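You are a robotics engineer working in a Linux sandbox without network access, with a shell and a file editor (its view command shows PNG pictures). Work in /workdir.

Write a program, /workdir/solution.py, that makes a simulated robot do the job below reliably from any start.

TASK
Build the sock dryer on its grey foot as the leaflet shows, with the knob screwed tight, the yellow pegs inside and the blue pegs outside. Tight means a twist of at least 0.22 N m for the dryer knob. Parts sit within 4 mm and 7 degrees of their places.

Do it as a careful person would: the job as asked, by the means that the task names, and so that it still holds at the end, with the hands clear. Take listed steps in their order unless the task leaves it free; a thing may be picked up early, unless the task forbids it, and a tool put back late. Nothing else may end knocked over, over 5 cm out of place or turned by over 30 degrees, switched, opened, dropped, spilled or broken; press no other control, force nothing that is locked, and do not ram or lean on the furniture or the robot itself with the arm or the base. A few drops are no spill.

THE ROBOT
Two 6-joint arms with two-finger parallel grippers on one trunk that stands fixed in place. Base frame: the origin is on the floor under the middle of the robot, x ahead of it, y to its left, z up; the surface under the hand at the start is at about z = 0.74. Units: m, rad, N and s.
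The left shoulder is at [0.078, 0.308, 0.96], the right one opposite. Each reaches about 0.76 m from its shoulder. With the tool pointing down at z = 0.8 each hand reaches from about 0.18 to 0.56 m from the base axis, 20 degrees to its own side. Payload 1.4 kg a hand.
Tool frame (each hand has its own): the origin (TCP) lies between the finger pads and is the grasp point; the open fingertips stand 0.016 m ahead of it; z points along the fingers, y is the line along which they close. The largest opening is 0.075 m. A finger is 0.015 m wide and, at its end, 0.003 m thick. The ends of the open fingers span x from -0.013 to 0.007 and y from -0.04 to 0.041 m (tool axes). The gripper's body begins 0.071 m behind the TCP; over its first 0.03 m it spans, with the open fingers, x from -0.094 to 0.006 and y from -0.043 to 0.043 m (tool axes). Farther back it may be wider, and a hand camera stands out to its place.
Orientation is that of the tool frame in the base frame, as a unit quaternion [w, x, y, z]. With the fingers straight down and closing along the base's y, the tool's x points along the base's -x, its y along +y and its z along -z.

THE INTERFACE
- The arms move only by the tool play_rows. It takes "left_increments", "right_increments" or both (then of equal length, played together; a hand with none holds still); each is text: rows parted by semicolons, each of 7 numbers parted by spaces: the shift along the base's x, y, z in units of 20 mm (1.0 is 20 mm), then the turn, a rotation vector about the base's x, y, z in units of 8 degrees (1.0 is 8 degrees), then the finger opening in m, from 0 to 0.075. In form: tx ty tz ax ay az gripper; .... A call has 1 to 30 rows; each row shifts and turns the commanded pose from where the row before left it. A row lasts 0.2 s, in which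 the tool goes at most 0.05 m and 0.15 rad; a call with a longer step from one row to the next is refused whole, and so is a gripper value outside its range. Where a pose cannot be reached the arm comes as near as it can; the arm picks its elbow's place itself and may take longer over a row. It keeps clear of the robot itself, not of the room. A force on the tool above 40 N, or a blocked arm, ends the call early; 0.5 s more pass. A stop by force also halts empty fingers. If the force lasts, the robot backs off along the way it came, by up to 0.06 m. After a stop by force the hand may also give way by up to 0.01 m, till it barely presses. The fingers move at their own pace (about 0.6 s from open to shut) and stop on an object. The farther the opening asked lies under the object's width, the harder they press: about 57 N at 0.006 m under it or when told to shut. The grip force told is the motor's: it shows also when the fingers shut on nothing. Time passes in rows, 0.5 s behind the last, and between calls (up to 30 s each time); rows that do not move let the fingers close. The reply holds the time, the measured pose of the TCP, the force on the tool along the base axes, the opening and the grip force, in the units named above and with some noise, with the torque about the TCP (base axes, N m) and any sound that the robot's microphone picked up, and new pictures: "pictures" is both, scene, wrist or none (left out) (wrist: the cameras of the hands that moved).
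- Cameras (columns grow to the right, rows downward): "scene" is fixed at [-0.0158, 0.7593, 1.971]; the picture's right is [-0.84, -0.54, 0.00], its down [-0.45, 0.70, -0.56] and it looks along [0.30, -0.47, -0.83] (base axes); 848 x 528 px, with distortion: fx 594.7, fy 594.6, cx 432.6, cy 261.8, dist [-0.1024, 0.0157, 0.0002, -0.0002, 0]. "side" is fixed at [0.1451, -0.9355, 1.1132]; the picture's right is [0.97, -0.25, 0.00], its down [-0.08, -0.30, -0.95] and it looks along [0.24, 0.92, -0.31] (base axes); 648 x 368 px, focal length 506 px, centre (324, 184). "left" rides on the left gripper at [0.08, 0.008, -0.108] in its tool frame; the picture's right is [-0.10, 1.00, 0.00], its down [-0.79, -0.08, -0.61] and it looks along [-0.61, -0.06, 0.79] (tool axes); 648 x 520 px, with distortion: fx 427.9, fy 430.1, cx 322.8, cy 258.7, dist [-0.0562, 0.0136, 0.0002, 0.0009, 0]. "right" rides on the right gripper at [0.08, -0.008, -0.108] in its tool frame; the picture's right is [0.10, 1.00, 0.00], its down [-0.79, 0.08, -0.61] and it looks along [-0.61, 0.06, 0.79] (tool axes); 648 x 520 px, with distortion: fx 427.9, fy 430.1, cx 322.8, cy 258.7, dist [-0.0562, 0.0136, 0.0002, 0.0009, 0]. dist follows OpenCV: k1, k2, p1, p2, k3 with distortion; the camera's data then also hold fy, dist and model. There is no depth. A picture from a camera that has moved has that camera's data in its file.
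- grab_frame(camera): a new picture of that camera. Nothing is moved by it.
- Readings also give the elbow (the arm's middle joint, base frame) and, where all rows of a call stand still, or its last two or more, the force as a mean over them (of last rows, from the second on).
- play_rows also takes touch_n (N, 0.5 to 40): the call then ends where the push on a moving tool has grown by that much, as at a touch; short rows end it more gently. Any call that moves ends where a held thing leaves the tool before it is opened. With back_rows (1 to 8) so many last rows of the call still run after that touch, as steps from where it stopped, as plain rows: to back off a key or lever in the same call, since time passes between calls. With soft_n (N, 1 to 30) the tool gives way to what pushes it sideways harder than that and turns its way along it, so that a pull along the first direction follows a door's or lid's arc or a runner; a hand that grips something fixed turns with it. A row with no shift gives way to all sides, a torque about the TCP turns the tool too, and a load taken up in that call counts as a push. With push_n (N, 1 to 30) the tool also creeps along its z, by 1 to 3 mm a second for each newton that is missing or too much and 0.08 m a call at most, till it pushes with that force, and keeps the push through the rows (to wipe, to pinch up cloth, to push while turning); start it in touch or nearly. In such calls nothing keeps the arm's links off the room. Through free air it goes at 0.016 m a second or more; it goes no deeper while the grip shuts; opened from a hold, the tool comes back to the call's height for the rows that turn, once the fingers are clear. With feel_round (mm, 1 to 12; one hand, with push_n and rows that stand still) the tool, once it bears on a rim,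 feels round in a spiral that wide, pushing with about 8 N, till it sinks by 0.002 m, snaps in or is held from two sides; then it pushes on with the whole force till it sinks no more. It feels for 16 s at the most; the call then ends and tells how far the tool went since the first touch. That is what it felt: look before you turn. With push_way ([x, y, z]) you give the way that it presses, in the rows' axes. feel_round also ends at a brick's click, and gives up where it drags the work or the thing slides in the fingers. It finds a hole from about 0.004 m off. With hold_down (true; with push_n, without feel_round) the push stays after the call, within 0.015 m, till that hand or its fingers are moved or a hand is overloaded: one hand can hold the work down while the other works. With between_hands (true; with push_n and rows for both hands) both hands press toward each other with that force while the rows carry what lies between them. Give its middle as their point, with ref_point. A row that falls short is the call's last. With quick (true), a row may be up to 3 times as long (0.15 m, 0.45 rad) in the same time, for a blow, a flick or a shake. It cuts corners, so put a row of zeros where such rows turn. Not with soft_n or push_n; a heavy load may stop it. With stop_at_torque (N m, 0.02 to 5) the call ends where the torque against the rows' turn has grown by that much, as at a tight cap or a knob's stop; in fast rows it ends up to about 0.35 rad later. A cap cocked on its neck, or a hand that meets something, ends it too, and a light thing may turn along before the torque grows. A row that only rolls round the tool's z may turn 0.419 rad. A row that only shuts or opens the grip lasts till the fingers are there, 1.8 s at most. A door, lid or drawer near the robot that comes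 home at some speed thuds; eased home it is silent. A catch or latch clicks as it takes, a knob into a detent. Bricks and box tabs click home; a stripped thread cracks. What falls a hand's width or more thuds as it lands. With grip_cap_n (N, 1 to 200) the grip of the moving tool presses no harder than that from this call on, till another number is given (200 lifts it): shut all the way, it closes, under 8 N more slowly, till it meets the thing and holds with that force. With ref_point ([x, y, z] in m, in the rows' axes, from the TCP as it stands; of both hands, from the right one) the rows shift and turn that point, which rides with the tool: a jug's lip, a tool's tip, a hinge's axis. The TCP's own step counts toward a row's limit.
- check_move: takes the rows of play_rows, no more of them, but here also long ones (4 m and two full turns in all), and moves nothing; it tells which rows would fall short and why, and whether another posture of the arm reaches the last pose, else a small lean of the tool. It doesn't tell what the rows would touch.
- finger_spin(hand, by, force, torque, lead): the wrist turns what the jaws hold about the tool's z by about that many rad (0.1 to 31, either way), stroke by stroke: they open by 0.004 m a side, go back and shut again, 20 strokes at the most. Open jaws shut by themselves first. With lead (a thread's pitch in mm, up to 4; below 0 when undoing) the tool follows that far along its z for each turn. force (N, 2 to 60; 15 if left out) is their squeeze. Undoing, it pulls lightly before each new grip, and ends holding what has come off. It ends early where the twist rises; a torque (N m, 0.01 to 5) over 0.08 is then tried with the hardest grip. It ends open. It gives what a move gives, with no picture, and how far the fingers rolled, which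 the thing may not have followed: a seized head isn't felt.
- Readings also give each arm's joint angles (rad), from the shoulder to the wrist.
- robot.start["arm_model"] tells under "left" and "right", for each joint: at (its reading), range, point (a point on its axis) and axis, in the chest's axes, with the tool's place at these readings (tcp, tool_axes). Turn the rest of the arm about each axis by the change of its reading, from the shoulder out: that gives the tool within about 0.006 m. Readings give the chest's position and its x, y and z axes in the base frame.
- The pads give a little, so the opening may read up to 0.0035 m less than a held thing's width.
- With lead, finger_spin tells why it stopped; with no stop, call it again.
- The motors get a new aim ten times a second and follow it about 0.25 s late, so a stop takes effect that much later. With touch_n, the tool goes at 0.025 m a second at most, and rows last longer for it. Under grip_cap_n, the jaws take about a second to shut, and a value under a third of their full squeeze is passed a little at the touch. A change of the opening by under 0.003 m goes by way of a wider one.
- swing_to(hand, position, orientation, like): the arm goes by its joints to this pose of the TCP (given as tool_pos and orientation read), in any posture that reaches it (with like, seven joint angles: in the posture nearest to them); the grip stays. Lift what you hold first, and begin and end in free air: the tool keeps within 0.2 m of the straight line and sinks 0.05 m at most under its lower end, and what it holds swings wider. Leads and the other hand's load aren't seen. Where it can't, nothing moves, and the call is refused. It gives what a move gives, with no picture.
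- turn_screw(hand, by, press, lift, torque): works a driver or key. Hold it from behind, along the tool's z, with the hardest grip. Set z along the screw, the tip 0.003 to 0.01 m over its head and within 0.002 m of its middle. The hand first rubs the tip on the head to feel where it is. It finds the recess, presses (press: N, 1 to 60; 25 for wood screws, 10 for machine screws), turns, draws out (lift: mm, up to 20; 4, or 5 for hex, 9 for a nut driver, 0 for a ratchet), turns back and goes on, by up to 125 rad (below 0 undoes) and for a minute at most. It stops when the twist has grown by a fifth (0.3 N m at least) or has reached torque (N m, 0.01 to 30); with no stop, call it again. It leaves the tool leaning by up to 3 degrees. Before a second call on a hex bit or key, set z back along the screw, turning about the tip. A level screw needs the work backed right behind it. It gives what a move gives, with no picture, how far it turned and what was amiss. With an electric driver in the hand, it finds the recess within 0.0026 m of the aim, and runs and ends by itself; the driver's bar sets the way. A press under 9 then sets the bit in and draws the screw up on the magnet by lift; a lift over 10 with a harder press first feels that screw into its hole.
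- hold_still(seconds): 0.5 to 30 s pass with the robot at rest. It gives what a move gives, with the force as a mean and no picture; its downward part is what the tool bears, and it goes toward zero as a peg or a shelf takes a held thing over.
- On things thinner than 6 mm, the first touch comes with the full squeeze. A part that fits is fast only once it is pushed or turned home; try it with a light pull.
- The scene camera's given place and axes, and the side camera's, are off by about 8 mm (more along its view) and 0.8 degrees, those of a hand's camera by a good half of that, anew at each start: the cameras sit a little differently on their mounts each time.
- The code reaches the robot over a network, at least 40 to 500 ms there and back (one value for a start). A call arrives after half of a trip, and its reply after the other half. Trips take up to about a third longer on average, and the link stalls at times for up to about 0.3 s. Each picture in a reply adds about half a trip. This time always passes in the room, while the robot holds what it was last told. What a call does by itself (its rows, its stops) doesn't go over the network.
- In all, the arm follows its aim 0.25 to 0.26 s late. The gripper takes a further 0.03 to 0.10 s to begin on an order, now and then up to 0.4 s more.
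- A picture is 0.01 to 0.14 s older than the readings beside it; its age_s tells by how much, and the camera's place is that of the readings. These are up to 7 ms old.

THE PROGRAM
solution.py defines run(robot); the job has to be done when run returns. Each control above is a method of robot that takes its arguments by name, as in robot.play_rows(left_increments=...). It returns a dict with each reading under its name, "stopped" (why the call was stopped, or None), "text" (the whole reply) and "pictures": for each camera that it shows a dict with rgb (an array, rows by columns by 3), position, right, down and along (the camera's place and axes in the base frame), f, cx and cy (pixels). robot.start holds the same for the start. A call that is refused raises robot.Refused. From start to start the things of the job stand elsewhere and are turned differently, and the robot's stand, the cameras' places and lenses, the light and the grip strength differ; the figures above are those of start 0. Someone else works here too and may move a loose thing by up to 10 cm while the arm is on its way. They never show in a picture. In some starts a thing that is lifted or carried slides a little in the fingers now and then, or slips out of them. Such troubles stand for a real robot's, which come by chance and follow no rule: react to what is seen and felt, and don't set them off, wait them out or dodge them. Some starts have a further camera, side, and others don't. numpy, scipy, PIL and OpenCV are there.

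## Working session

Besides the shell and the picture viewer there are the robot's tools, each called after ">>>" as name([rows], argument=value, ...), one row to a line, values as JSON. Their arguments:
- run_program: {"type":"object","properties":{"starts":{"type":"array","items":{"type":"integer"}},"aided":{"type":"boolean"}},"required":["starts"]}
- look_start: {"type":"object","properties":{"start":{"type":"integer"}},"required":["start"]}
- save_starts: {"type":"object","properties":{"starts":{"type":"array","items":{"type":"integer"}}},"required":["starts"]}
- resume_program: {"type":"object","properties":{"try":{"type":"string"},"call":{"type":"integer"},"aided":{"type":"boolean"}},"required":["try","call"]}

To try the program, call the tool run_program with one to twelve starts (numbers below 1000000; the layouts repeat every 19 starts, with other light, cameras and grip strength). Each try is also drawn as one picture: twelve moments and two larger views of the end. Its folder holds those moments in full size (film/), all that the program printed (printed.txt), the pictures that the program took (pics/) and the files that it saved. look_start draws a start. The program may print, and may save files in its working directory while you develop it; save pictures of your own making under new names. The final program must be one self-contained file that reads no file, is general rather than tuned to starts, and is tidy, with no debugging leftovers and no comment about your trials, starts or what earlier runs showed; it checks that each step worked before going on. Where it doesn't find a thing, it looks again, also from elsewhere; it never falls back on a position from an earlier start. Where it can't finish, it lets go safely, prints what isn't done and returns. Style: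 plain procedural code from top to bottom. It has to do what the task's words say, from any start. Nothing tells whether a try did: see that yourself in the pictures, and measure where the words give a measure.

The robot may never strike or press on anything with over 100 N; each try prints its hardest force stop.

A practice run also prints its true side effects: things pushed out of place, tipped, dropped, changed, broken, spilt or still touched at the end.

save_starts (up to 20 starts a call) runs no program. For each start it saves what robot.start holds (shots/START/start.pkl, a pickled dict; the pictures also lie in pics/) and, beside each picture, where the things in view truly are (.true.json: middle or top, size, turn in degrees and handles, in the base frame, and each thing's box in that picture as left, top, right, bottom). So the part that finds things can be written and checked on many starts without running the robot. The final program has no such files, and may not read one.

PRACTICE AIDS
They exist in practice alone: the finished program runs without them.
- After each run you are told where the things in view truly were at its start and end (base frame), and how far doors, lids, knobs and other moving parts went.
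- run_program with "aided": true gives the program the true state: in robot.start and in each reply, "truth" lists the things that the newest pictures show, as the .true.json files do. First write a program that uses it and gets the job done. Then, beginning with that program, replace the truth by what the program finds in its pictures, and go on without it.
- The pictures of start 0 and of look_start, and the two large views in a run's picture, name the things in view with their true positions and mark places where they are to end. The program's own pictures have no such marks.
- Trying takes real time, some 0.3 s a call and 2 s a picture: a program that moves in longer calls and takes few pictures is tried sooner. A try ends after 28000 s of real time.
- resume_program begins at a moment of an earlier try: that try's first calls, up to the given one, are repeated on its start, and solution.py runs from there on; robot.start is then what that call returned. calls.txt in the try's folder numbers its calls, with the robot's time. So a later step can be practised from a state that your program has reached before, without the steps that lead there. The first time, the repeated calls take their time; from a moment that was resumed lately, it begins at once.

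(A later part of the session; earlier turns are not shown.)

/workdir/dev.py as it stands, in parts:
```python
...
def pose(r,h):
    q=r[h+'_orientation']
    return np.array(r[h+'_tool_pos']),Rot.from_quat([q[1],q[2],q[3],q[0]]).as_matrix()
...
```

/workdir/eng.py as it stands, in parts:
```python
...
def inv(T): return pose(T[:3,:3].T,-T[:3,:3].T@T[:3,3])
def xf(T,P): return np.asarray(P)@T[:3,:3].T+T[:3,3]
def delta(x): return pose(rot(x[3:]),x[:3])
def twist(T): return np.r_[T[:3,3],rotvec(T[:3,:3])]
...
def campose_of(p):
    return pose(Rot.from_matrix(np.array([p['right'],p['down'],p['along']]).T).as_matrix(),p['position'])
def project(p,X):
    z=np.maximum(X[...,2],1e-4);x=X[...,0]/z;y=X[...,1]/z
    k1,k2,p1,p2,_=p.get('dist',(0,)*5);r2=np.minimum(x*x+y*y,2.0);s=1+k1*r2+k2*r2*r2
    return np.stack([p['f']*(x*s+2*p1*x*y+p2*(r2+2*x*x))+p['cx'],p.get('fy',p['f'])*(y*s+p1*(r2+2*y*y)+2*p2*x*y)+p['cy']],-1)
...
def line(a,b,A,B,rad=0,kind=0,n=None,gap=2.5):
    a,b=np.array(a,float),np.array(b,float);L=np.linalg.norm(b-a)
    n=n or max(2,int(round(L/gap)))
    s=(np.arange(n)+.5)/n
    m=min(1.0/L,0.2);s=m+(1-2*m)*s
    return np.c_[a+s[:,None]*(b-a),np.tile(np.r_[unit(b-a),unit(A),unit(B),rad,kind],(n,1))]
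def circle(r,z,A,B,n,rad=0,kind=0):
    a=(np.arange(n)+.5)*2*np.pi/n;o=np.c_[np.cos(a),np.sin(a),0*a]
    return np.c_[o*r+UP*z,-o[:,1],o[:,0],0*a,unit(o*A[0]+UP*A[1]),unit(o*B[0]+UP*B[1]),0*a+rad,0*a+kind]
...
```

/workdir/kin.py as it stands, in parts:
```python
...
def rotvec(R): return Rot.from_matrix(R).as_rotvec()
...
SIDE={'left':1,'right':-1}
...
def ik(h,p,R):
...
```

>>> run_program(starts=[0,1,2,3])

```text
start 0: the program ran to its end; ended at 195 s after 146 calls; force stops 0; side effects: none; picture: runs/008_start0/film.png
truly, at the start (base frame, m): dryer foot middle [0.355, -0.033, 0.766], turned 170.0 degrees; drip dish middle [0.382, 0.398, 0.753], turned -97.0 degrees; square post middle [0.536, 0.207, 0.855], turned -96.0 degrees; dryer hub middle [0.607, 0.376, 0.751], turned 139.0 degrees; dryer arm middle [0.357, -0.398, 0.746], turned -96.0 degrees; yellow sock peg middle [0.514, -0.186, 0.788], turned -102.0 degrees; blue sock peg middle [0.561, -0.196, 0.788], turned -102.0 degrees; dryer arm middle [0.491, 0.091, 0.749], turned 71.0 degrees; yellow sock peg middle [0.504, -0.231, 0.788], turned -102.0 degrees; blue sock peg middle [0.551, -0.241, 0.788], turned -102.0 degrees; dryer arm middle [0.307, -0.246, 0.759], turned -89.0 degrees; yellow sock peg middle [0.542, -0.286, 0.788], turned -102.0 degrees; blue sock peg middle [0.495, -0.276, 0.788], turned -102.0 degrees; dryer arm middle [0.373, 0.107, 0.749], turned 69.0 degrees; yellow sock peg middle [0.532, -0.331, 0.788], turned -102.0 degrees; blue sock peg middle [0.485, -0.321, 0.788], turned -102.0 degrees
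truly, at the end (base frame, m): dryer foot middle [0.355, -0.033, 0.766], turned 170.0 degrees; drip dish middle [0.382, 0.398, 0.753], turned -97.0 degrees; square post middle [0.536, 0.207, 0.855], turned -96.0 degrees; dryer hub middle [0.607, 0.376, 0.751], turned 139.0 degrees; dryer arm middle [0.357, -0.398, 0.746], turned -96.0 degrees; yellow sock peg middle [0.514, -0.186, 0.788], turned -102.0 degrees; blue sock peg middle [0.561, -0.196, 0.788], turned -102.0 degrees; dryer arm middle [0.491, 0.091, 0.749], turned 71.0 degrees; yellow sock peg middle [0.504, -0.231, 0.788], turned -102.0 degrees; blue sock peg middle [0.551, -0.241, 0.788], turned -102.0 degrees; dryer arm middle [0.307, -0.246, 0.759], turned -89.0 degrees; yellow sock peg middle [0.542, -0.286, 0.788], turned -102.0 degrees; blue sock peg middle [0.495, -0.276, 0.788], turned -102.0 degrees; dryer arm middle [0.373, 0.107, 0.749], turned 69.0 degrees; yellow sock peg middle [0.532, -0.331, 0.788], turned -102.0 degrees; blue sock peg middle [0.485, -0.321, 0.788], turned -102.0 degrees
clock: 195.3
left_tool_pos: [0.3138, 0.2529, 0.9843]
left_orientation: [0.122, 0.158, 0.98, -0.015]
left_ft_force: [-0.9, 0.7, -0.4]
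left_torque: [-0.05, 0.02, -0.03]
left_gripper_width: 0.0752
left_finger_force: 0.1
left_joint angles: [0.192, -0.113, 0.0, 1.902, 1.108, 1.548, -0.126]
left_elbow: [0.0488, 0.3031, 1.2217]
right_tool_pos: [0.316, -0.2538, 0.9826]
right_orientation: [0.126, -0.159, 0.979, 0.015]
right_ft_force: [0.4, -1.1, 1.1]
right_torque: [0.03, -0.04, 0.06]
right_gripper_width: 0.0749
right_finger_force: 0.1
right_joint angles: [0.187, -0.115, 0.0, 1.911, 1.093, 1.546, -0.133]
right_elbow: [0.0483, -0.3008, 1.2208]
left joints allow a turn about the tool's z of: [2.094, -2.269]
right joints allow a turn about the tool's z of: [2.269, -1.92]
chest position: [-0.0, -0.0001, 0.96]
chest axes: [[1.0, 0.0, 0.0], [0.0, 1.0, 0.0], [0.0, 0.0, 1.0]]

start 1: the program ran to its end; ended at 181 s after 146 calls; force stops 0; side effects: none; picture: runs/008_start1/film.png
truly, at the start (base frame, m): dryer foot middle [0.344, 0.102, 0.766], turned 12.0 degrees; drip dish middle [0.319, 0.38, 0.753], turned -85.0 degrees; square post middle [0.538, 0.398, 0.855], turned -109.0 degrees; dryer hub middle [0.536, 0.276, 0.751], turned -140.0 degrees; dryer arm middle [0.232, -0.213, 0.759], turned -106.0 degrees; yellow sock peg middle [0.505, -0.101, 0.788], turned -103.0 degrees; blue sock peg middle [0.551, -0.112, 0.788], turned -103.0 degrees; dryer arm middle [0.404, -0.102, 0.749], turned -133.0 degrees; yellow sock peg middle [0.494, -0.146, 0.788], turned -103.0 degrees; blue sock peg middle [0.541, -0.157, 0.788], turned -103.0 degrees; dryer arm middle [0.324, -0.241, 0.759], turned -106.0 degrees; yellow sock peg middle [0.53, -0.202, 0.788], turned -103.0 degrees; blue sock peg middle [0.483, -0.191, 0.788], turned -103.0 degrees; dryer arm middle [0.368, -0.048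, 0.749], turned 30.0 degrees; yellow sock peg middle [0.519, -0.247, 0.788], turned -103.0 degrees; blue sock peg middle [0.473, -0.235, 0.788], turned -103.0 degrees
truly, at the end (base frame, m): dryer foot middle [0.344, 0.102, 0.766], turned 12.0 degrees; drip dish middle [0.319, 0.38, 0.753], turned -85.0 degrees; square post middle [0.538, 0.398, 0.855], turned -109.0 degrees; dryer hub middle [0.536, 0.276, 0.751], turned -140.0 degrees; dryer arm middle [0.232, -0.213, 0.759], turned -106.0 degrees; yellow sock peg middle [0.505, -0.101, 0.788], turned -103.0 degrees; blue sock peg middle [0.551, -0.112, 0.788], turned -103.0 degrees; dryer arm middle [0.404, -0.102, 0.749], turned -133.0 degrees; yellow sock peg middle [0.494, -0.146, 0.788], turned -103.0 degrees; blue sock peg middle [0.541, -0.157, 0.788], turned -103.0 degrees; dryer arm middle [0.324, -0.241, 0.759], turned -106.0 degrees; yellow sock peg middle [0.53, -0.202, 0.788], turned -103.0 degrees; blue sock peg middle [0.483, -0.191, 0.788], turned -103.0 degrees; dryer arm middle [0.368, -0.048, 0.749], turned 30.0 degrees; yellow sock peg middle [0.519, -0.247, 0.788], turned -103.0 degrees; blue sock peg middle [0.473, -0.235, 0.788], turned -103.0 degrees
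clock: 180.6
left_tool_pos: [0.3151, 0.2537, 0.9833]
left_orientation: [0.124, 0.159, 0.979, -0.017]
left_ft_force: [0.9, 1.2, 1.9]
left_torque: [0.01, 0.0, 0.01]
left_gripper_width: 0.075
left_finger_force: 0.0
left_joint angles: [0.185, -0.113, 0.0, 1.906, 1.1, 1.545, -0.133]
left_elbow: [0.0525, 0.3018, 1.221]
right_tool_pos: [0.315, -0.2538, 0.9822]
right_orientation: [0.124, -0.157, 0.98, 0.014]
right_ft_force: [0.0, 0.0, 0.0]
right_torque: [0.01, -0.02, -0.02]
right_gripper_width: 0.0752
right_finger_force: 0.0
right_joint angles: [0.187, -0.115, 0.0, 1.911, 1.096, 1.552, -0.127]
right_elbow: [0.047, -0.301, 1.2217]
left joints allow a turn about the tool's z of: [1.92, -2.269]
right joints allow a turn about the tool's z of: [2.269, -1.92]
chest position: [0.0001, -0.0, 0.9599]
chest axes: [[1.0, 0.0, 0.0], [0.0, 1.0, 0.0], [0.0, 0.0, 1.0]]

start 2: the program ran to its end; ended at 187 s after 146 calls; force stops 0; side effects: none; picture: runs/008_start2/film.png
truly, at the start (base frame, m): dryer foot middle [0.455, 0.058, 0.766], turned 142.0 degrees; drip dish middle [0.318, 0.337, 0.753], turned -94.0 degrees; square post middle [0.539, 0.274, 0.855], turned -75.0 degrees; dryer hub middle [0.501, 0.397, 0.751], turned 36.0 degrees; dryer arm middle [0.22, -0.305, 0.759], turned -86.0 degrees; yellow sock peg middle [0.487, -0.135, 0.788], turned -102.0 degrees; blue sock peg middle [0.534, -0.145, 0.788], turned -102.0 degrees; dryer arm middle [0.268, -0.301, 0.759], turned -86.0 degrees; yellow sock peg middle [0.477, -0.18, 0.788], turned -102.0 degrees; blue sock peg middle [0.524, -0.19, 0.788], turned -102.0 degrees; dryer arm middle [0.257, -0.049, 0.749], turned -162.0 degrees; yellow sock peg middle [0.515, -0.235, 0.788], turned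 -102.0 degrees; blue sock peg middle [0.468, -0.225, 0.788], turned -102.0 degrees; dryer arm middle [0.285, -0.141, 0.749], turned 167.0 degrees; yellow sock peg middle [0.506, -0.28, 0.788], turned -102.0 degrees; blue sock peg middle [0.459, -0.27, 0.788], turned -102.0 degrees
truly, at the end (base frame, m): dryer foot middle [0.455, 0.058, 0.766], turned 142.0 degrees; drip dish middle [0.318, 0.337, 0.753], turned -94.0 degrees; square post middle [0.539, 0.274, 0.855], turned -75.0 degrees; dryer hub middle [0.501, 0.397, 0.751], turned 36.0 degrees; dryer arm middle [0.22, -0.305, 0.759], turned -86.0 degrees; yellow sock peg middle [0.487, -0.135, 0.788], turned -102.0 degrees; blue sock peg middle [0.534, -0.145, 0.788], turned -102.0 degrees; dryer arm middle [0.268, -0.301, 0.759], turned -86.0 degrees; yellow sock peg middle [0.477, -0.18, 0.788], turned -102.0 degrees; blue sock peg middle [0.524, -0.19, 0.788], turned -102.0 degrees; dryer arm middle [0.257, -0.049, 0.749], turned -162.0 degrees; yellow sock peg middle [0.515, -0.235, 0.788], turned -102.0 degrees; blue sock peg middle [0.468, -0.225, 0.788], turned -102.0 degrees; dryer arm middle [0.285, -0.141, 0.749], turned 167.0 degrees; yellow sock peg middle [0.506, -0.28, 0.788], turned -102.0 degrees; blue sock peg middle [0.459, -0.27, 0.788], turned -102.0 degrees
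clock: 186.7
left_tool_pos: [0.316, 0.2539, 0.9832]
left_orientation: [0.122, 0.158, 0.98, -0.014]
left_ft_force: [0.4, 0.4, 0.6]
left_torque: [-0.04, -0.03, -0.01]
left_gripper_width: 0.0746
left_finger_force: 0.0
left_joint angles: [0.188, -0.106, 0.0, 1.899, 1.103, 1.552, -0.131]
left_elbow: [0.051, 0.2994, 1.2224]
right_tool_pos: [0.3162, -0.255, 0.9829]
right_orientation: [0.127, -0.158, 0.979, 0.012]
right_ft_force: [0.4, -1.1, 0.6]
right_torque: [0.02, -0.03, 0.07]
right_gripper_width: 0.075
right_finger_force: 0.0
right_joint angles: [0.185, -0.115, 0.0, 1.909, 1.094, 1.553, -0.133]
right_elbow: [0.0512, -0.305, 1.2197]
left joints allow a turn about the tool's z of: [1.92, -2.269]
right joints allow a turn about the tool's z of: [2.269, -1.92]
chest position: [-0.0002, -0.0001, 0.96]
chest axes: [[1.0, 0.0, 0.0], [0.0, 1.0, 0.0], [0.0, 0.0, 1.0]]

start 3: the program ran to its end; ended at 181 s after 146 calls; force stops 0; side effects: none; picture: runs/008_start3/film.png
truly, at the start (base frame, m): dryer foot middle [0.319, 0.019, 0.766], turned 94.0 degrees; drip dish middle [0.269, 0.45, 0.753], turned -95.0 degrees; square post middle [0.475, 0.347, 0.855], turned -111.0 degrees; dryer hub middle [0.654, 0.347, 0.751], turned 57.0 degrees; dryer arm middle [0.2, -0.202, 0.759], turned -74.0 degrees; yellow sock peg middle [0.429, -0.114, 0.788], turned -95.0 degrees; blue sock peg middle [0.477, -0.118, 0.788], turned -95.0 degrees; dryer arm middle [0.246, -0.188, 0.759], turned -74.0 degrees; yellow sock peg middle [0.424, -0.16, 0.788], turned -95.0 degrees; blue sock peg middle [0.472, -0.164, 0.788], turned -95.0 degrees; dryer arm middle [0.386, 0.171, 0.749], turned 32.0 degrees; yellow sock peg middle [0.468, -0.21, 0.788], turned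 -95.0 degrees; blue sock peg middle [0.42, -0.205, 0.788], turned -95.0 degrees; dryer arm middle [0.424, -0.346, 0.749], turned 169.0 degrees; yellow sock peg middle [0.464, -0.256, 0.788], turned -95.0 degrees; blue sock peg middle [0.416, -0.251, 0.788], turned -95.0 degrees
truly, at the end (base frame, m): dryer foot middle [0.319, 0.019, 0.766], turned 94.0 degrees; drip dish middle [0.269, 0.45, 0.753], turned -95.0 degrees; square post middle [0.475, 0.347, 0.855], turned -111.0 degrees; dryer hub middle [0.654, 0.347, 0.751], turned 57.0 degrees; yellow sock peg middle [0.429, -0.114, 0.788], turned -95.0 degrees; blue sock peg middle [0.477, -0.118, 0.788], turned -95.0 degrees; dryer arm middle [0.246, -0.188, 0.759], turned -74.0 degrees; yellow sock peg middle [0.424, -0.16, 0.788], turned -95.0 degrees; blue sock peg middle [0.472, -0.164, 0.788], turned -95.0 degrees; dryer arm middle [0.386, 0.171, 0.749], turned 32.0 degrees; yellow sock peg middle [0.468, -0.21, 0.788], turned -95.0 degrees; blue sock peg middle [0.42, -0.205, 0.788], turned -95.0 degrees; dryer arm middle [0.424, -0.346, 0.749], turned 169.0 degrees; yellow sock peg middle [0.464, -0.256, 0.788], turned -95.0 degrees; blue sock peg middle [0.416, -0.251, 0.788], turned -95.0 degrees; dryer knob middle [0.307, 0.267, 0.749], turned -154.0 degrees
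clock: 181.2
left_tool_pos: [0.3152, 0.2532, 0.9839]
left_orientation: [0.123, 0.16, 0.979, -0.014]
left_ft_force: [0.1, 1.0, -0.6]
left_torque: [-0.06, -0.04, -0.05]
left_gripper_width: 0.0753
left_finger_force: 0.0
left_joint angles: [0.19, -0.112, 0.0, 1.902, 1.103, 1.55, -0.133]
left_elbow: [0.0498, 0.3038, 1.2221]
right_tool_pos: [0.3145, -0.2545, 0.9828]
right_orientation: [0.124, -0.16, 0.979, 0.013]
right_ft_force: [0.1, -0.4, -0.8]
right_torque: [-0.01, -0.03, 0.04]
right_gripper_width: 0.0751
right_finger_force: 0.0
right_joint angles: [0.187, -0.117, 0.0, 1.911, 1.098, 1.552, -0.133]
right_elbow: [0.0516, -0.3009, 1.2196]
left joints allow a turn about the tool's z of: [1.92, -2.269]
right joints allow a turn about the tool's z of: [2.269, -1.92]
chest position: [-0.0, 0.0, 0.96]
chest axes: [[1.0, 0.0, 0.0], [0.0, 1.0, 0.0], [0.0, 0.0, 1.0]]
```

```bash
cd /workdir; ls -la --time-style=full-iso runs/*/log.pkl | tail -5
```

```text
-rw-r--r-- 1 agent agent  9259862 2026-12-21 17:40:52.243605383 +0000 runs/007_start2/log.pkl
-rw-r--r-- 1 agent agent   343437 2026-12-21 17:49:45.171618029 +0000 runs/008_start0/log.pkl
-rw-r--r-- 1 agent agent   343397 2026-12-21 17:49:38.527617871 +0000 runs/008_start1/log.pkl
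-rw-r--r-- 1 agent agent   343679 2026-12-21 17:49:37.984797744 +0000 runs/008_start2/log.pkl
-rw-r--r-- 1 agent agent   342775 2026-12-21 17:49:39.672663117 +0000 runs/008_start3/log.pkl
```

```bash
cd /workdir; cat > fr1.py <<'E'
from dev import *
for st in range(4):
  log=pickle.load(open(f'runs/008_start{st}/log.pkl','rb'))
  for h in SIDE:
    qc=np.array([ik(h,*l['cmd'][h]) for l in log]);qr=np.array([np.delete(l['r'][h+'_joint angles'],2) for l in log]);qp=np.array([ik(h,*pose(l['r'],h)) for l in log])
    kind=np.array([l['kind'] for l in log]);e=(qc-qp)*1000;dq=np.diff(qp,axis=0,prepend=qp[:1])*1000
    out=[]
    for j in range(6):
        a=e[(kind=='small')&(dq[:,j]>6),j];b=e[(kind=='small')&(dq[:,j]<-6),j]
        out.append('%5.1f±%.1f %5.1f±%.1f'%(a.mean(),a.std(),b.mean(),b.std()))
    print(st,h[0],' | '.join(out))
    if st==0 and h=='left':
        print('joint vs pose',((qr-qp)*1000).mean(0),((qr-qp)*1000).std(0));print('hold',dq[kind=='hold'].round(1)[:5])
        E=e;D=dq;K=kind;Q=qc;P=qp;J=qr
W=1500;im=np.full((6*150,W,3),255,np.uint8)
for j in range(6):
    cv2.line(im,(0,j*150+75),(W,j*150+75),(200,200,200))
    for i in range(len(E)):
        c=(0,0,255) if D[i,j]>4 else (255,0,0) if D[i,j]<-4 else (0,160,0)
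        cv2.circle(im,(i*10+5,int(j*150+75-E[i,j]*2.5)),3,c,-1)
        if K[i]=='big': cv2.line(im,(i*10+5,j*150),(i*10+5,j*150+150),(150,150,150))
cv2.imwrite('v/a.png',im)
E
python fr1.py
```

```text
0 l   4.2±2.4  -3.3±2.1 |   8.5±4.6 -12.6±4.1 |   5.1±5.0  -8.5±6.3 |   7.9±4.4  -8.2±5.2 |   9.3±2.0  -6.8±3.0 |   8.9±3.3  -6.1±3.6
joint vs pose [-0.28 -1.26  1.39  0.04 -0.07 -0.29] [0.94 1.07 1.12 1.11 1.12 1.14]
hold [[ 0.   0.7 -1.1  0.4  0.   0. ]
 [ 0.   0.7 -1.1  0.4  0.   0. ]
 [-0.2  0.9 -2.2  1.2  0.5  1.7]
 [ 0.6  0.4 -0.4  0.   0.4  0.5]
 [-1.2 -0.1 -0.4  0.6 -0.6 -1. ]]
0 r   4.8±3.1  -2.7±3.1 |   6.9±3.2 -11.3±3.6 |   5.3±5.7 -12.1±6.5 |   8.8±3.5  -5.8±4.7 |   8.8±2.5  -5.8±3.5 |   9.9±4.7  -6.1±4.3
1 l   6.6±3.5  -3.2±3.7 |   7.0±6.1 -11.6±4.6 |   3.7±4.4 -10.4±3.8 |   7.0±4.1  -4.3±4.7 |  11.5±2.5  -4.3±4.4 |   8.1±3.8  -4.3±4.3
1 r   6.2±2.8  -2.0±3.1 |   7.2±3.7 -11.6±4.1 |   4.8±8.1 -11.7±6.7 |   7.8±4.7  -5.0±5.8 |   8.7±2.9  -5.5±3.1 |   8.3±3.5  -5.3±4.4
2 l   5.6±2.2  -2.1±2.4 |   3.7±3.6 -16.1±4.6 |  11.1±4.7  -5.8±4.5 |   7.1±5.4  -9.3±5.0 |   7.2±2.9  -4.8±3.8 |   7.4±3.0  -4.3±3.2
2 r   5.6±2.9  -1.1±3.3 |   6.5±4.0 -12.2±5.0 |   3.7±6.0 -10.9±4.8 |   8.3±4.2  -3.8±4.6 |   5.8±2.8  -6.2±2.4 |   9.6±3.7  -6.3±4.0
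3 l   6.6±2.2  -3.9±2.1 |   9.5±4.4 -11.5±4.6 |   6.6±5.5 -11.3±7.0 |   8.8±3.9  -7.2±4.7 |  11.8±3.3  -5.5±3.8 |   8.1±3.3  -4.0±3.3
3 r   6.9±2.0  -2.3±3.2 |   6.4±3.0 -12.3±3.7 |   7.7±5.7  -9.1±5.2 |   5.7±3.6  -8.7±4.6 |   9.3±3.0  -4.8±3.8 |   8.4±3.6  -1.2±5.0
```

View /workdir/v/a.png

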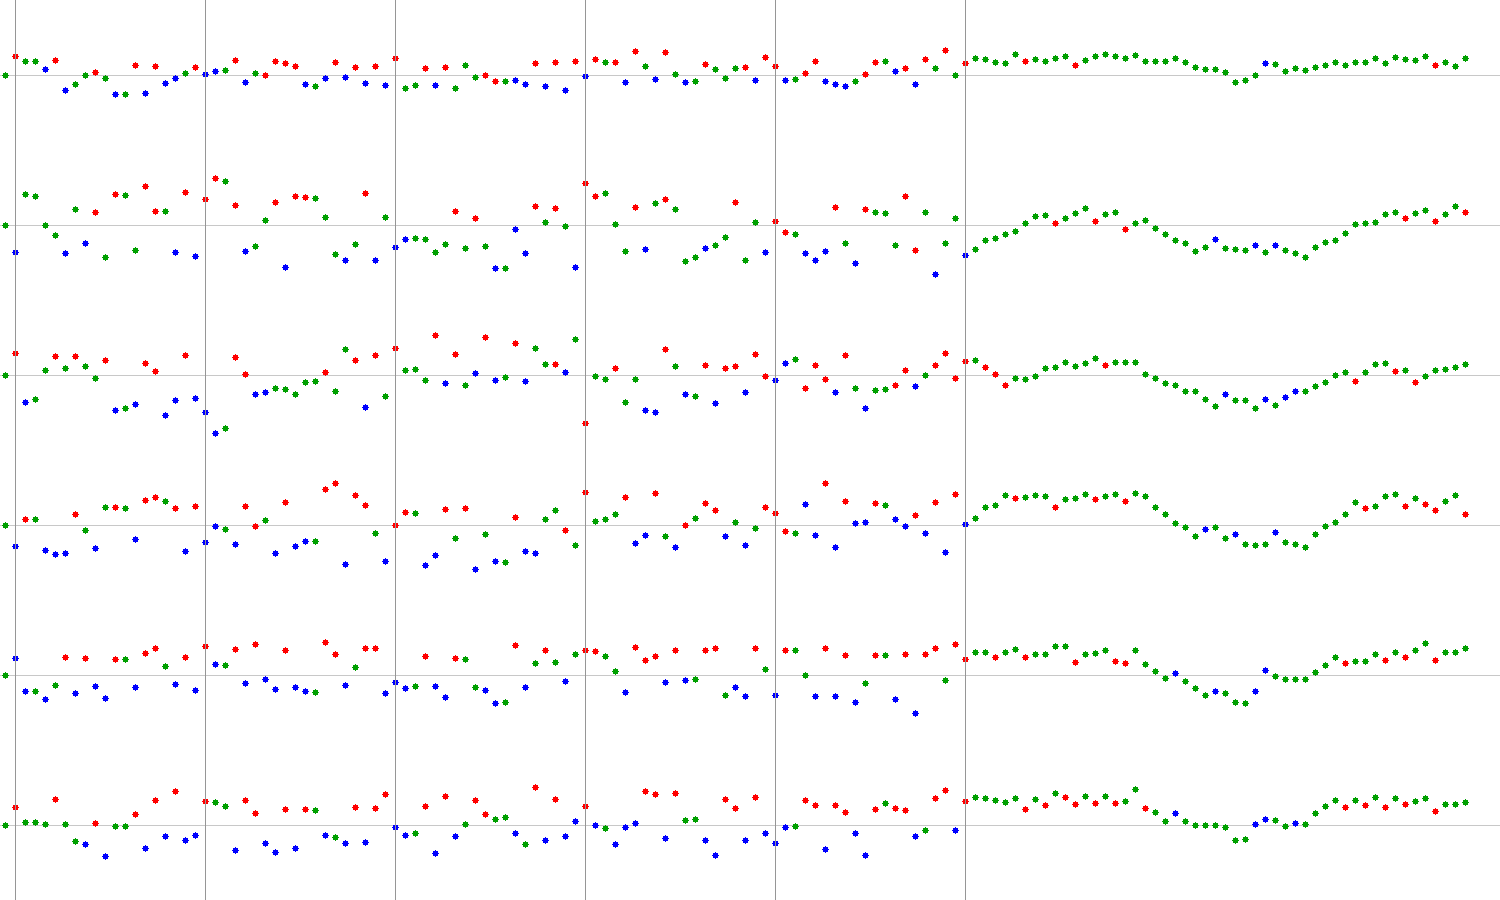

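```bash
cd /workdir; cat > fr2.py <<'E'
from dev import *
im=np.full((900,1500,3),255,np.uint8)
cols=[(0,0,255),(255,0,0),(0,160,0),(0,160,200)]
for st in range(4):
    log=pickle.load(open(f'runs/008_start{st}/log.pkl','rb'))[-51:];h='left'
    qc=np.array([ik(h,*l['cmd'][h]) for l in log]);qp=np.array([ik(h,*pose(l['r'],h)) for l in log])
    for j in range(6):
        ox,oy=(j%3)*500,(j//3)*450;sc=[12,9,9,6.5,6.5,6.5][j]*1000
        f=lambda q:np.c_[ox+np.arange(51)*9+10,oy+400-(q[:,j]-qc[0,j])*sc].astype(np.int32)
        cv2.polylines(im,[f(qc)],False,(0,0,0),1);cv2.polylines(im,[f(qp)],False,cols[st],1,cv2.LINE_AA)
cv2.imwrite('v/a.png',im)
print(log[-1]['r'].keys())
p=pickle.load(open('shots/2/start.pkl','rb'));print({k:v for k,v in p['pictures']['left'].items() if k!='rgb'})
E
python fr2.py
```

```text
dict_keys(['stopped', 'text', 'clock', 'left_tool_pos', 'left_orientation', 'left_ft_force', 'left_torque', 'left_gripper_width', 'left_finger_force', 'left_joint angles', 'left_elbow', 'right_tool_pos', 'right_orientation', 'right_ft_force', 'right_torque', 'right_gripper_width', 'right_finger_force', 'right_joint angles', 'right_elbow', "left joints allow a turn about the tool's z of", "right joints allow a turn about the tool's z of", 'chest position', 'chest axes', 'pictures'])
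{'position': array([0.18, 0.09, 1.11]), 'right': array([ 0.1 ,  0.99, -0.  ]), 'down': array([ 0.78, -0.08,  0.62]), 'along': array([ 0.61, -0.06, -0.79]), 'f': 427.9, 'cx': 322.8, 'cy': 258.7, 'fy': 430.1, 'dist': array([-0.06,  0.01,  0.  ,  0.  ,  0.  ]), 'model': 'radial', 'age_s': 0.056}
```

View /workdir/v/a.png

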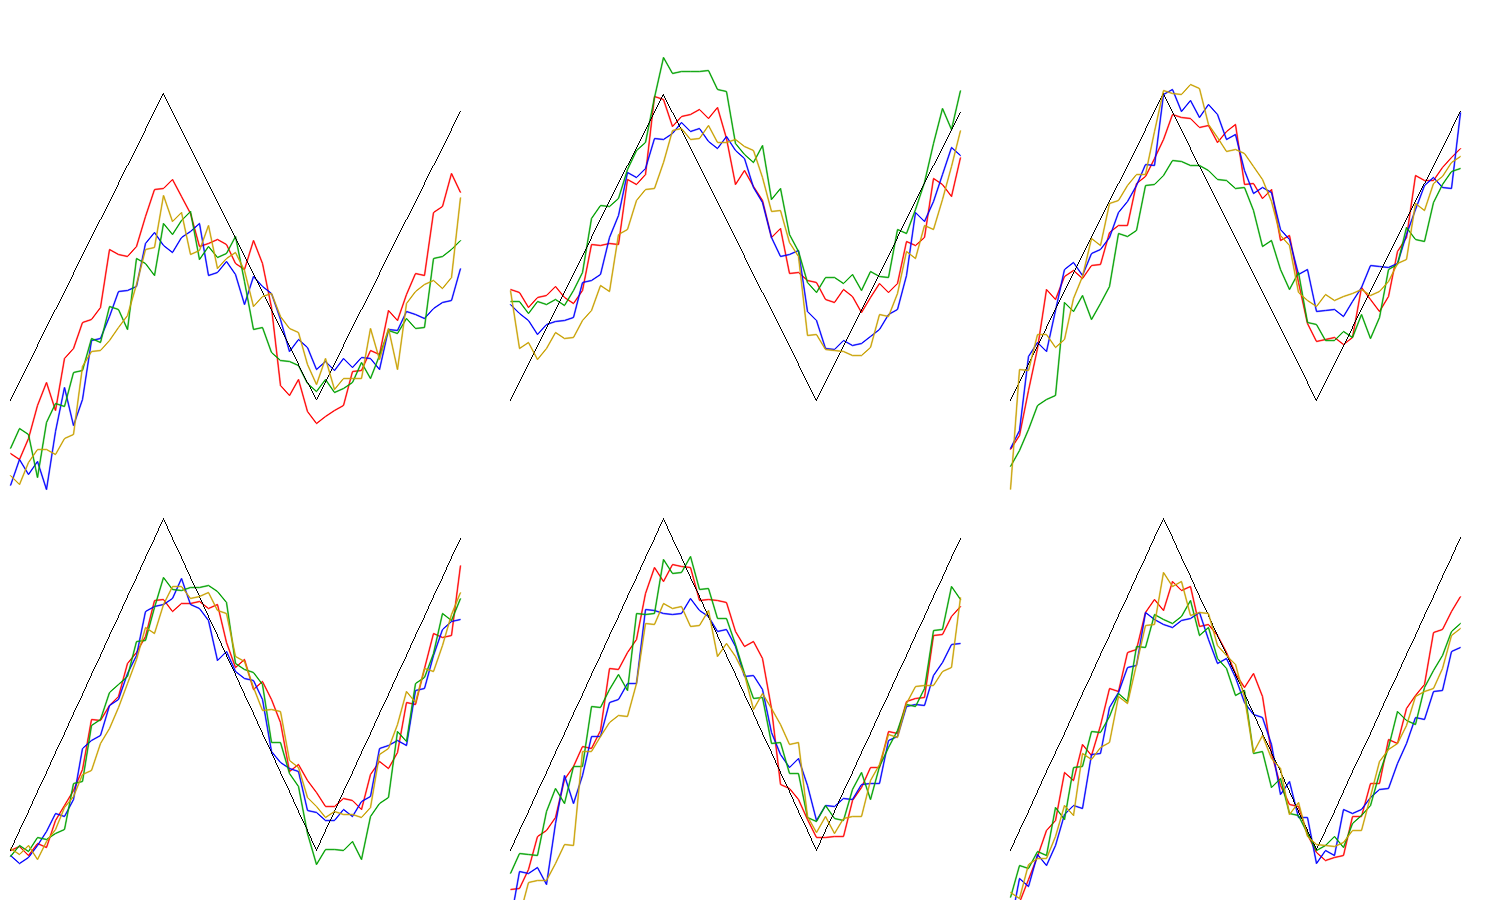

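```bash
cd /workdir; cat > fr2.py <<'E'
from dev import *
log=pickle.load(open(f'runs/008_start1/log.pkl','rb'));h='left'
P=np.array([pose(l['r'],h)[0] for l in log[-51:]]);C=np.array([l['cmd'][h][0] for l in log[-51:]])
np.set_printoptions(precision=1)
print('cmd step',(C[1]-C[0])*1000);print((np.diff(P,axis=0)*1000).T[:,:34])
print((np.diff([l['r'][h+'_joint angles'] for l in log[-51:]],axis=0)*1000).T[:,:34].round().astype(int))
for st in range(2):
  log=pickle.load(open(f'runs/008_start{st}/log.pkl','rb'))
  print(np.array([np.r_[pose(l['r'],h)[0]-pose(log[i-1]['r'],h)[0],rotvec(pose(l['r'],h)[1]@pose(log[i-1]['r'],h)[1].T)] for i,l in enumerate(log) if l['kind']=='hold']).T*1000)
np.set_printoptions(precision=7)
p=pickle.load(open('shots/2/start.pkl','rb'));print({k:v for k,v in p['pictures']['left'].items() if k!='rgb'},p['left_tool_pos'])
E
python fr2.py
```

```text
cmd step [-1.1  0.2 -1.2]
[[-0.2 -2.  -0.9 -0.2 -1.7 -0.9 -0.8 -1.4 -1.  -0.3 -1.3 -0.9 -1.1 -1.1 -2.1 -0.1 -1.9 -0.3 -0.2  0.7  0.5  0.3  1.7  0.3  0.6  1.2  0.5  0.5  1.8  1.4  0.5  1.1  1.   1.1]
 [ 0.4  0.7 -0.2  0.3  0.4  0.2  0.2  0.4 -0.5  0.   0.3 -0.4  0.4  0.1  1.  -0.2  0.6  0.2 -0.3  0.1 -0.6  1.1 -0.6 -0.3 -0.1 -0.2 -0.6 -0.2 -1.1  0.1  0.2  0.  -0.7 -0.3]
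 [-0.3 -2.2 -0.1 -0.1 -1.5 -1.3 -0.4 -0.8 -0.8 -0.3 -1.5 -1.4 -1.6 -0.4 -1.  -0.8 -2.1 -0.3  0.3  0.   0.4  0.   0.6  0.4  0.3  1.3  1.5  0.3  1.3  1.7  0.3  1.   1.7  1.6]]
[[ 0  0  0 -2  5  2 -2  4  3  0  4  0  1  0  2  2  0  0  0  0  1 -5  0  0  0 -1  1  0 -1 -2 -2  0  0  0]
 [ 0 -2  0  0  0  0  0  4  2  0  3  2  5  0  2  2  0  1  0  0  0  0 -1  1 -1  0 -6  0 -5  0  0 -2 -7  0]
 [ 0  0  0  0  0  0  0  0  0  0  0  0  0  0  0  0  0  0  0  0  0  0  0  0  0  0  0  0  0  0  0  0  0  0]
 [ 2  9  0  0  5  3  0  0  2  0  4  1  2  2  2  0  7  0  0  0 -2  0  0 -2 -2 -3  0 -2  2 -5 -2 -4  0 -3]
 [ 0  0  3  0  2  2  2  7  3  0  4  1  6  1  7  0  0  2  2 -4  0  0 -7  0 -1 -2 -2 -2 -8  0  0 -4 -5  0]
 [ 5  0  2 -2  7  9 -2  4  5  0  5  0  2  0 10  0  0  0  2  0  0 -2 -3  0 -2 -2 -1 -2 -7 -4  0  0 -5 -3]
 [ 5 -2  5  0  2  5  2  0  9  0  7  2  3  2  5  0  0  0  0  0  2 -5 -4  2 -4 -1 -4  0 -3 -7  0 -6  2 -7]]
[[ 0.2  0.2  0.2  0.1  0.1  0.1 -0.2  0.5  0.2  0. ]
 [ 0.   0.   0.1 -0.2  0.3 -0.1 -0.1  0.2  0.1  0.2]
 [ 0.1  0.1  0.3  0.   0.1  0.3 -0.1  0.1  0.1 -0.1]
 [ 0.   0.  -0.6  0.   0.  -0.2  1.9  1.1  0.   0.5]
 [ 0.   0.   0.   0.   0.  -0.5  0.5 -3.8  0.  -0.4]
 [ 0.   0.   1.9  0.   0.  -0.7  0.  -0.   0.  -1.4]]
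[[ 0.2  0.1  0.7  0.2  0.   0.7 -0.1  0.2 -0.3  0. ]
 [ 0.1  0.   0.5 -0.5  0.  -0.3 -0.4  0.3  0.1  0. ]
 [ 0.1  0.1 -0.2  0.   0.1  0.8 -0.2  0.1 -0.2 -0.1]
 [-0.  -2.1 -0.  -1.2  0.  -2.4 -0.5  0.6  1.2  0. ]
 [-2.  -0.  -2.5 -0.1  0.  -5.8  1.9 -1.9  1.4  0. ]
 [ 0.   1.9  0.  -2.5  0.  -0.  -2.4  1.9 -0.4  0. ]]
{'position': array([0.179 , 0.0941, 1.1061]), 'right': array([ 0.1011,  0.9949, -0.0031]), 'down': array([ 0.784 , -0.0777,  0.6158]), 'along': array([ 0.6125, -0.0647, -0.7879]), 'f': 427.9, 'cx': 322.8, 'cy': 258.7, 'fy': 430.1, 'dist': array([-0.0562,  0.0136,  0.0002,  0.0009,  0.    ]), 'model': 'radial', 'age_s': 0.056} [0.2595, 0.085, 0.9995]
```

```bash
cd /workdir; python - <<'E'
import cv2,numpy as np
ims=[]
for f in ['open55_left','open18_left','open00_left']:
    im=cv2.imread(f'runs/006_start2/my_{f}.png')[::-1,::-1]
    im=(255*(im/255.)**0.55).astype(np.uint8)
    ims.append(cv2.resize(im[150:320,200:440] if '55' in f else im[150:320,260:390],None,fx=3.2,fy=3.2,interpolation=cv2.INTER_CUBIC))
top=np.hstack(ims)
ims=[]
for f in ['gside_right','gback_right']:
    im=cv2.imread(f'runs/006_start2/my_{f}.png')[::-1,::-1]
    im=(255*(im/255.)**0.55).astype(np.uint8)
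    ims.append(cv2.resize(im[220:430,230:430],None,fx=4,fy=4,interpolation=cv2.INTER_CUBIC))
b=np.hstack(ims);W=min(top.shape[1],b.shape[1])
cv2.imwrite('v/a.png',np.vstack([top[:,:W],b[:,:W]]))
E
```

```text
(no output)
```

View /workdir/v/a.png

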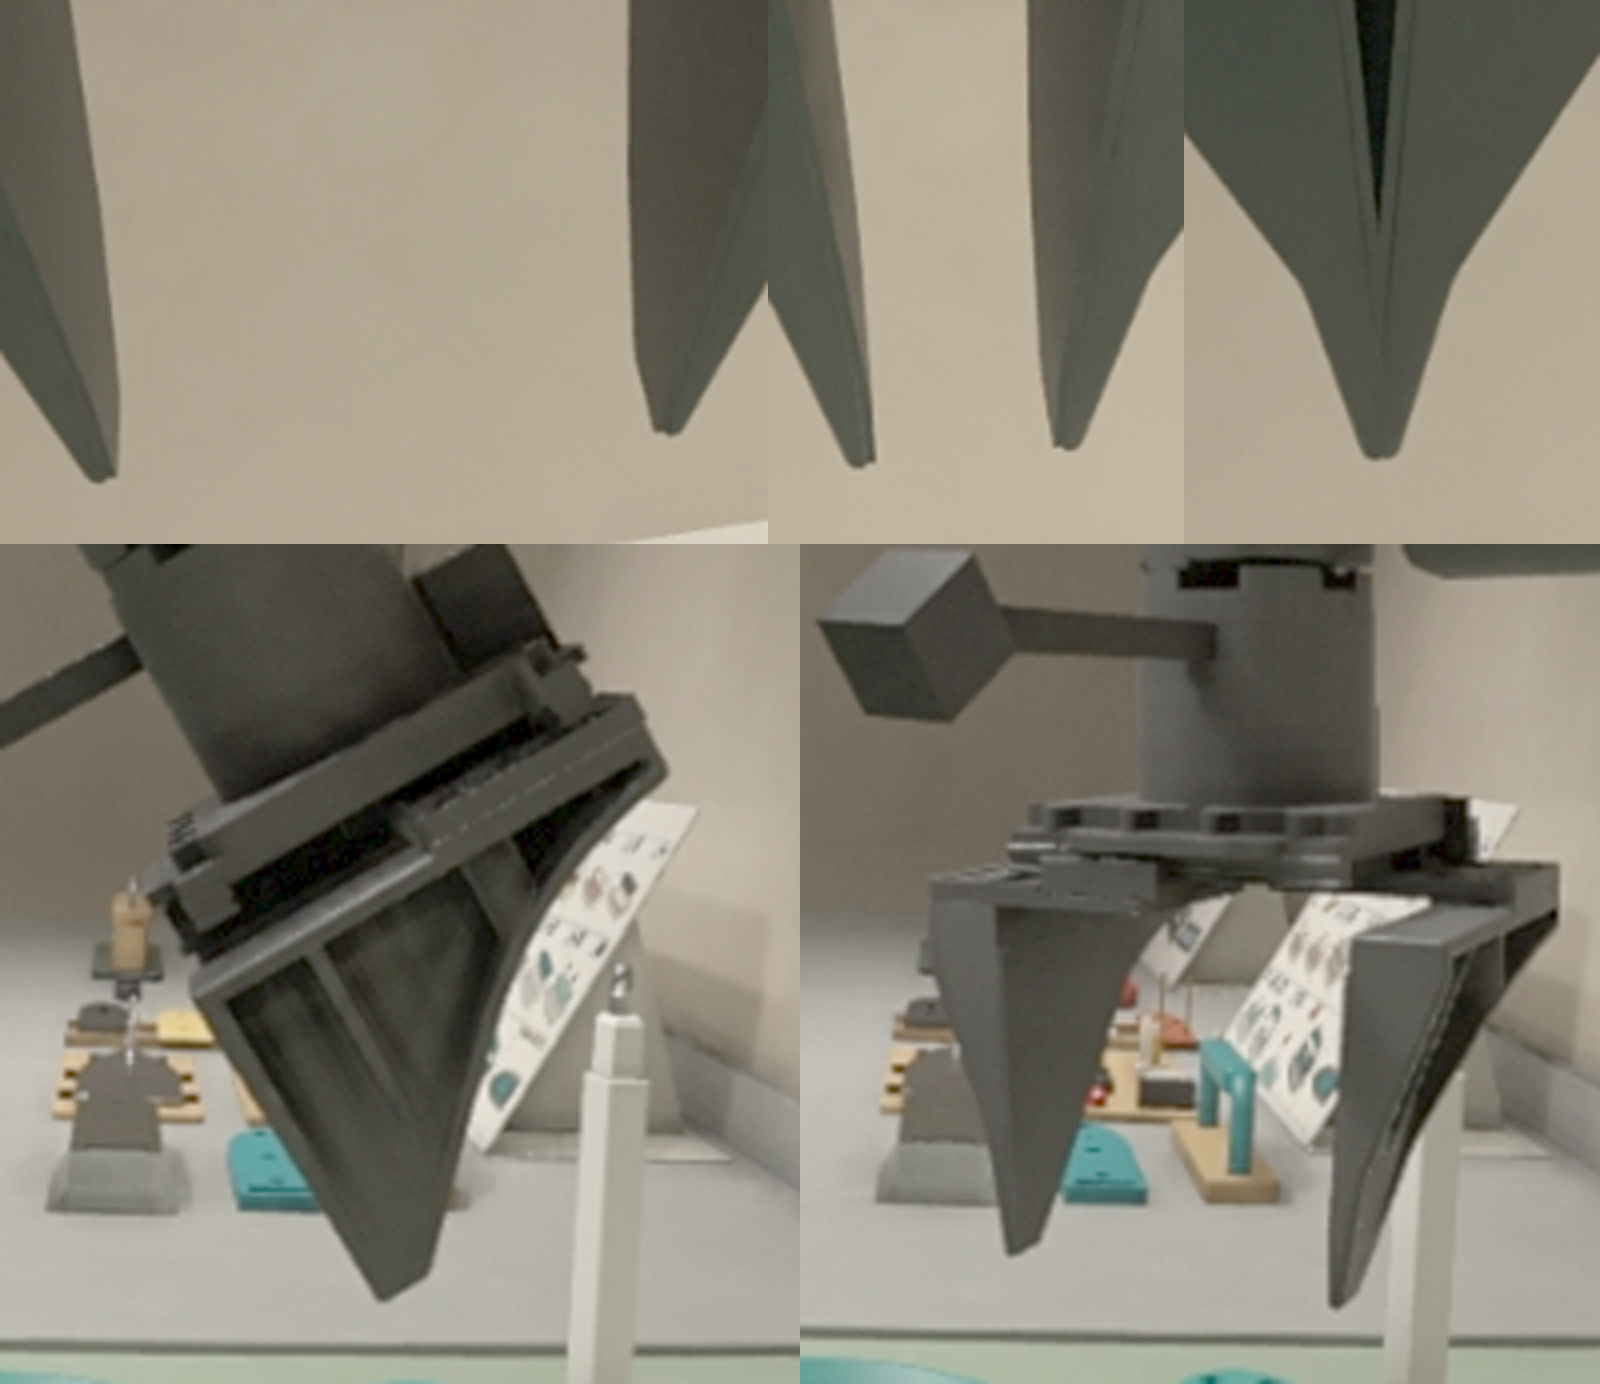

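```bash
cd /workdir; cat > cal4.py <<'E'
from models import *
import pickle
from scipy.optimize import least_squares
np.set_printoptions(precision=2,suppress=True,linewidth=200)
log=pickle.load(open('runs/006_start2/log.pkl','rb'))
def tool(r,h):
    q=r[h+'_orientation'];return pose(Rot.from_quat([q[1],q[2],q[3],q[0]]).as_matrix(),r[h+'_tool_pos'])
starts=[pickle.load(open(f'shots/{k}/start.pkl','rb')) for k in range(19)]
M={}
for h in SIDE:
    a=np.array([twist(inv(tool(s,h))@campose_of(s['pictures'][h])) for s in starts]);M[h]=delta(a.mean(0))
    print(h,a.mean(0)*1000,a.std(0)*1000,len({(s['pictures'][h]['f'],s['pictures'][h]['cx'],s['pictures'][h]['rgb'].shape[:2]) for s in starts}))
pics={(r['tag'],r['h']):(r['pictures'][r['h']],r[r['h']+'_gripper_width']) for r in log if r['tag'].startswith('open')}
print([v[1] for v in pics.values()])
# triangulate from two openings, left camera; image coords in the flipped picture
un=lambda u:np.array([647-u[0],519-u[1]])
z=lambda u,x0:(x0+(u[0]+.5)/3.2-.5,150+(u[1]+.5)/3.2-.5)
obs=dict(tipo=[(.055,-1,z((680,430),200)),(.055,1,z((88,479),200)),(.018,-1,z((1082-768,444),260)),(.018,1,z((848-768,463),260)),(0,-1,z((1397-1184,455),260)),(0,1,z((1365-1184,457),260))],
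 knee=[(.018,-1,z((1150-768,277),260)),(0,-1,z((1452-1184,281),260)),(0,1,z((1305-1184,288),260)),(.055,-1,((668+.5)/1.5-.5,(343+.5)/1.5-.5)),(.055,1,((290+.5)/1.5-.5,(372+.5)/1.5-.5))],
 tipi=[(.055,-1,z((654,430),200)),(.055,1,z((117,475),200)),(.018,-1,z((1053-768,444),260)),(.018,1,z((875-768,461),260))],
 b0=[(.055,-1,z((635,355),200)),(.055,1,z((119,390),200))])
for n,o in obs.items():
    f=lambda v:np.concatenate([project(pics['open55','left'][0],xf(inv(M['left']),[v[0],s*(w/2+v[1])+v[3],v[2]]))-un(u) for w,s,u in o]+[[v[3]*10]])
    r=least_squares(f,[0,0,0.,0],x_scale=1e-3);print(n,r.x*1000,r.fun)
E
python cal4.py
```

```text
left [  79.74    7.82 -106.96 -496.62 -547.1  1600.83] [0.39 0.4  0.14 1.09 1.41 0.92] 1
right [  79.93   -7.64 -107.73 -533.76 -483.46 1415.25] [0.72 0.91 0.2  1.12 1.12 1.03] 1
[0.0746, 0.075, 0.0551, 0.0554, 0.0359, 0.036, 0.0181, 0.0181, 0.0002, 0.0003]
tipo [5.48 1.96 5.37 1.57] [-0.91 -0.12  0.33  0.    2.06 -0.5  -1.61 -0.23 -1.16  0.62  1.29  0.23  0.02]
knee [  6.21   6.18 -20.92   1.47] [ 1.15  1.73 -1.04  0.52 -0.45 -0.74 -0.   -1.07  0.36 -0.45  0.01]
tipi [2.17 0.16 9.98 1.33] [ 0.03 -0.2   0.06  0.19 -0.08 -0.39 -0.02  0.39  0.01]
b0 [-25.63   5.75  33.32   0.  ] [ 0.06  0.82 -0.06 -0.8   0.  ]
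```

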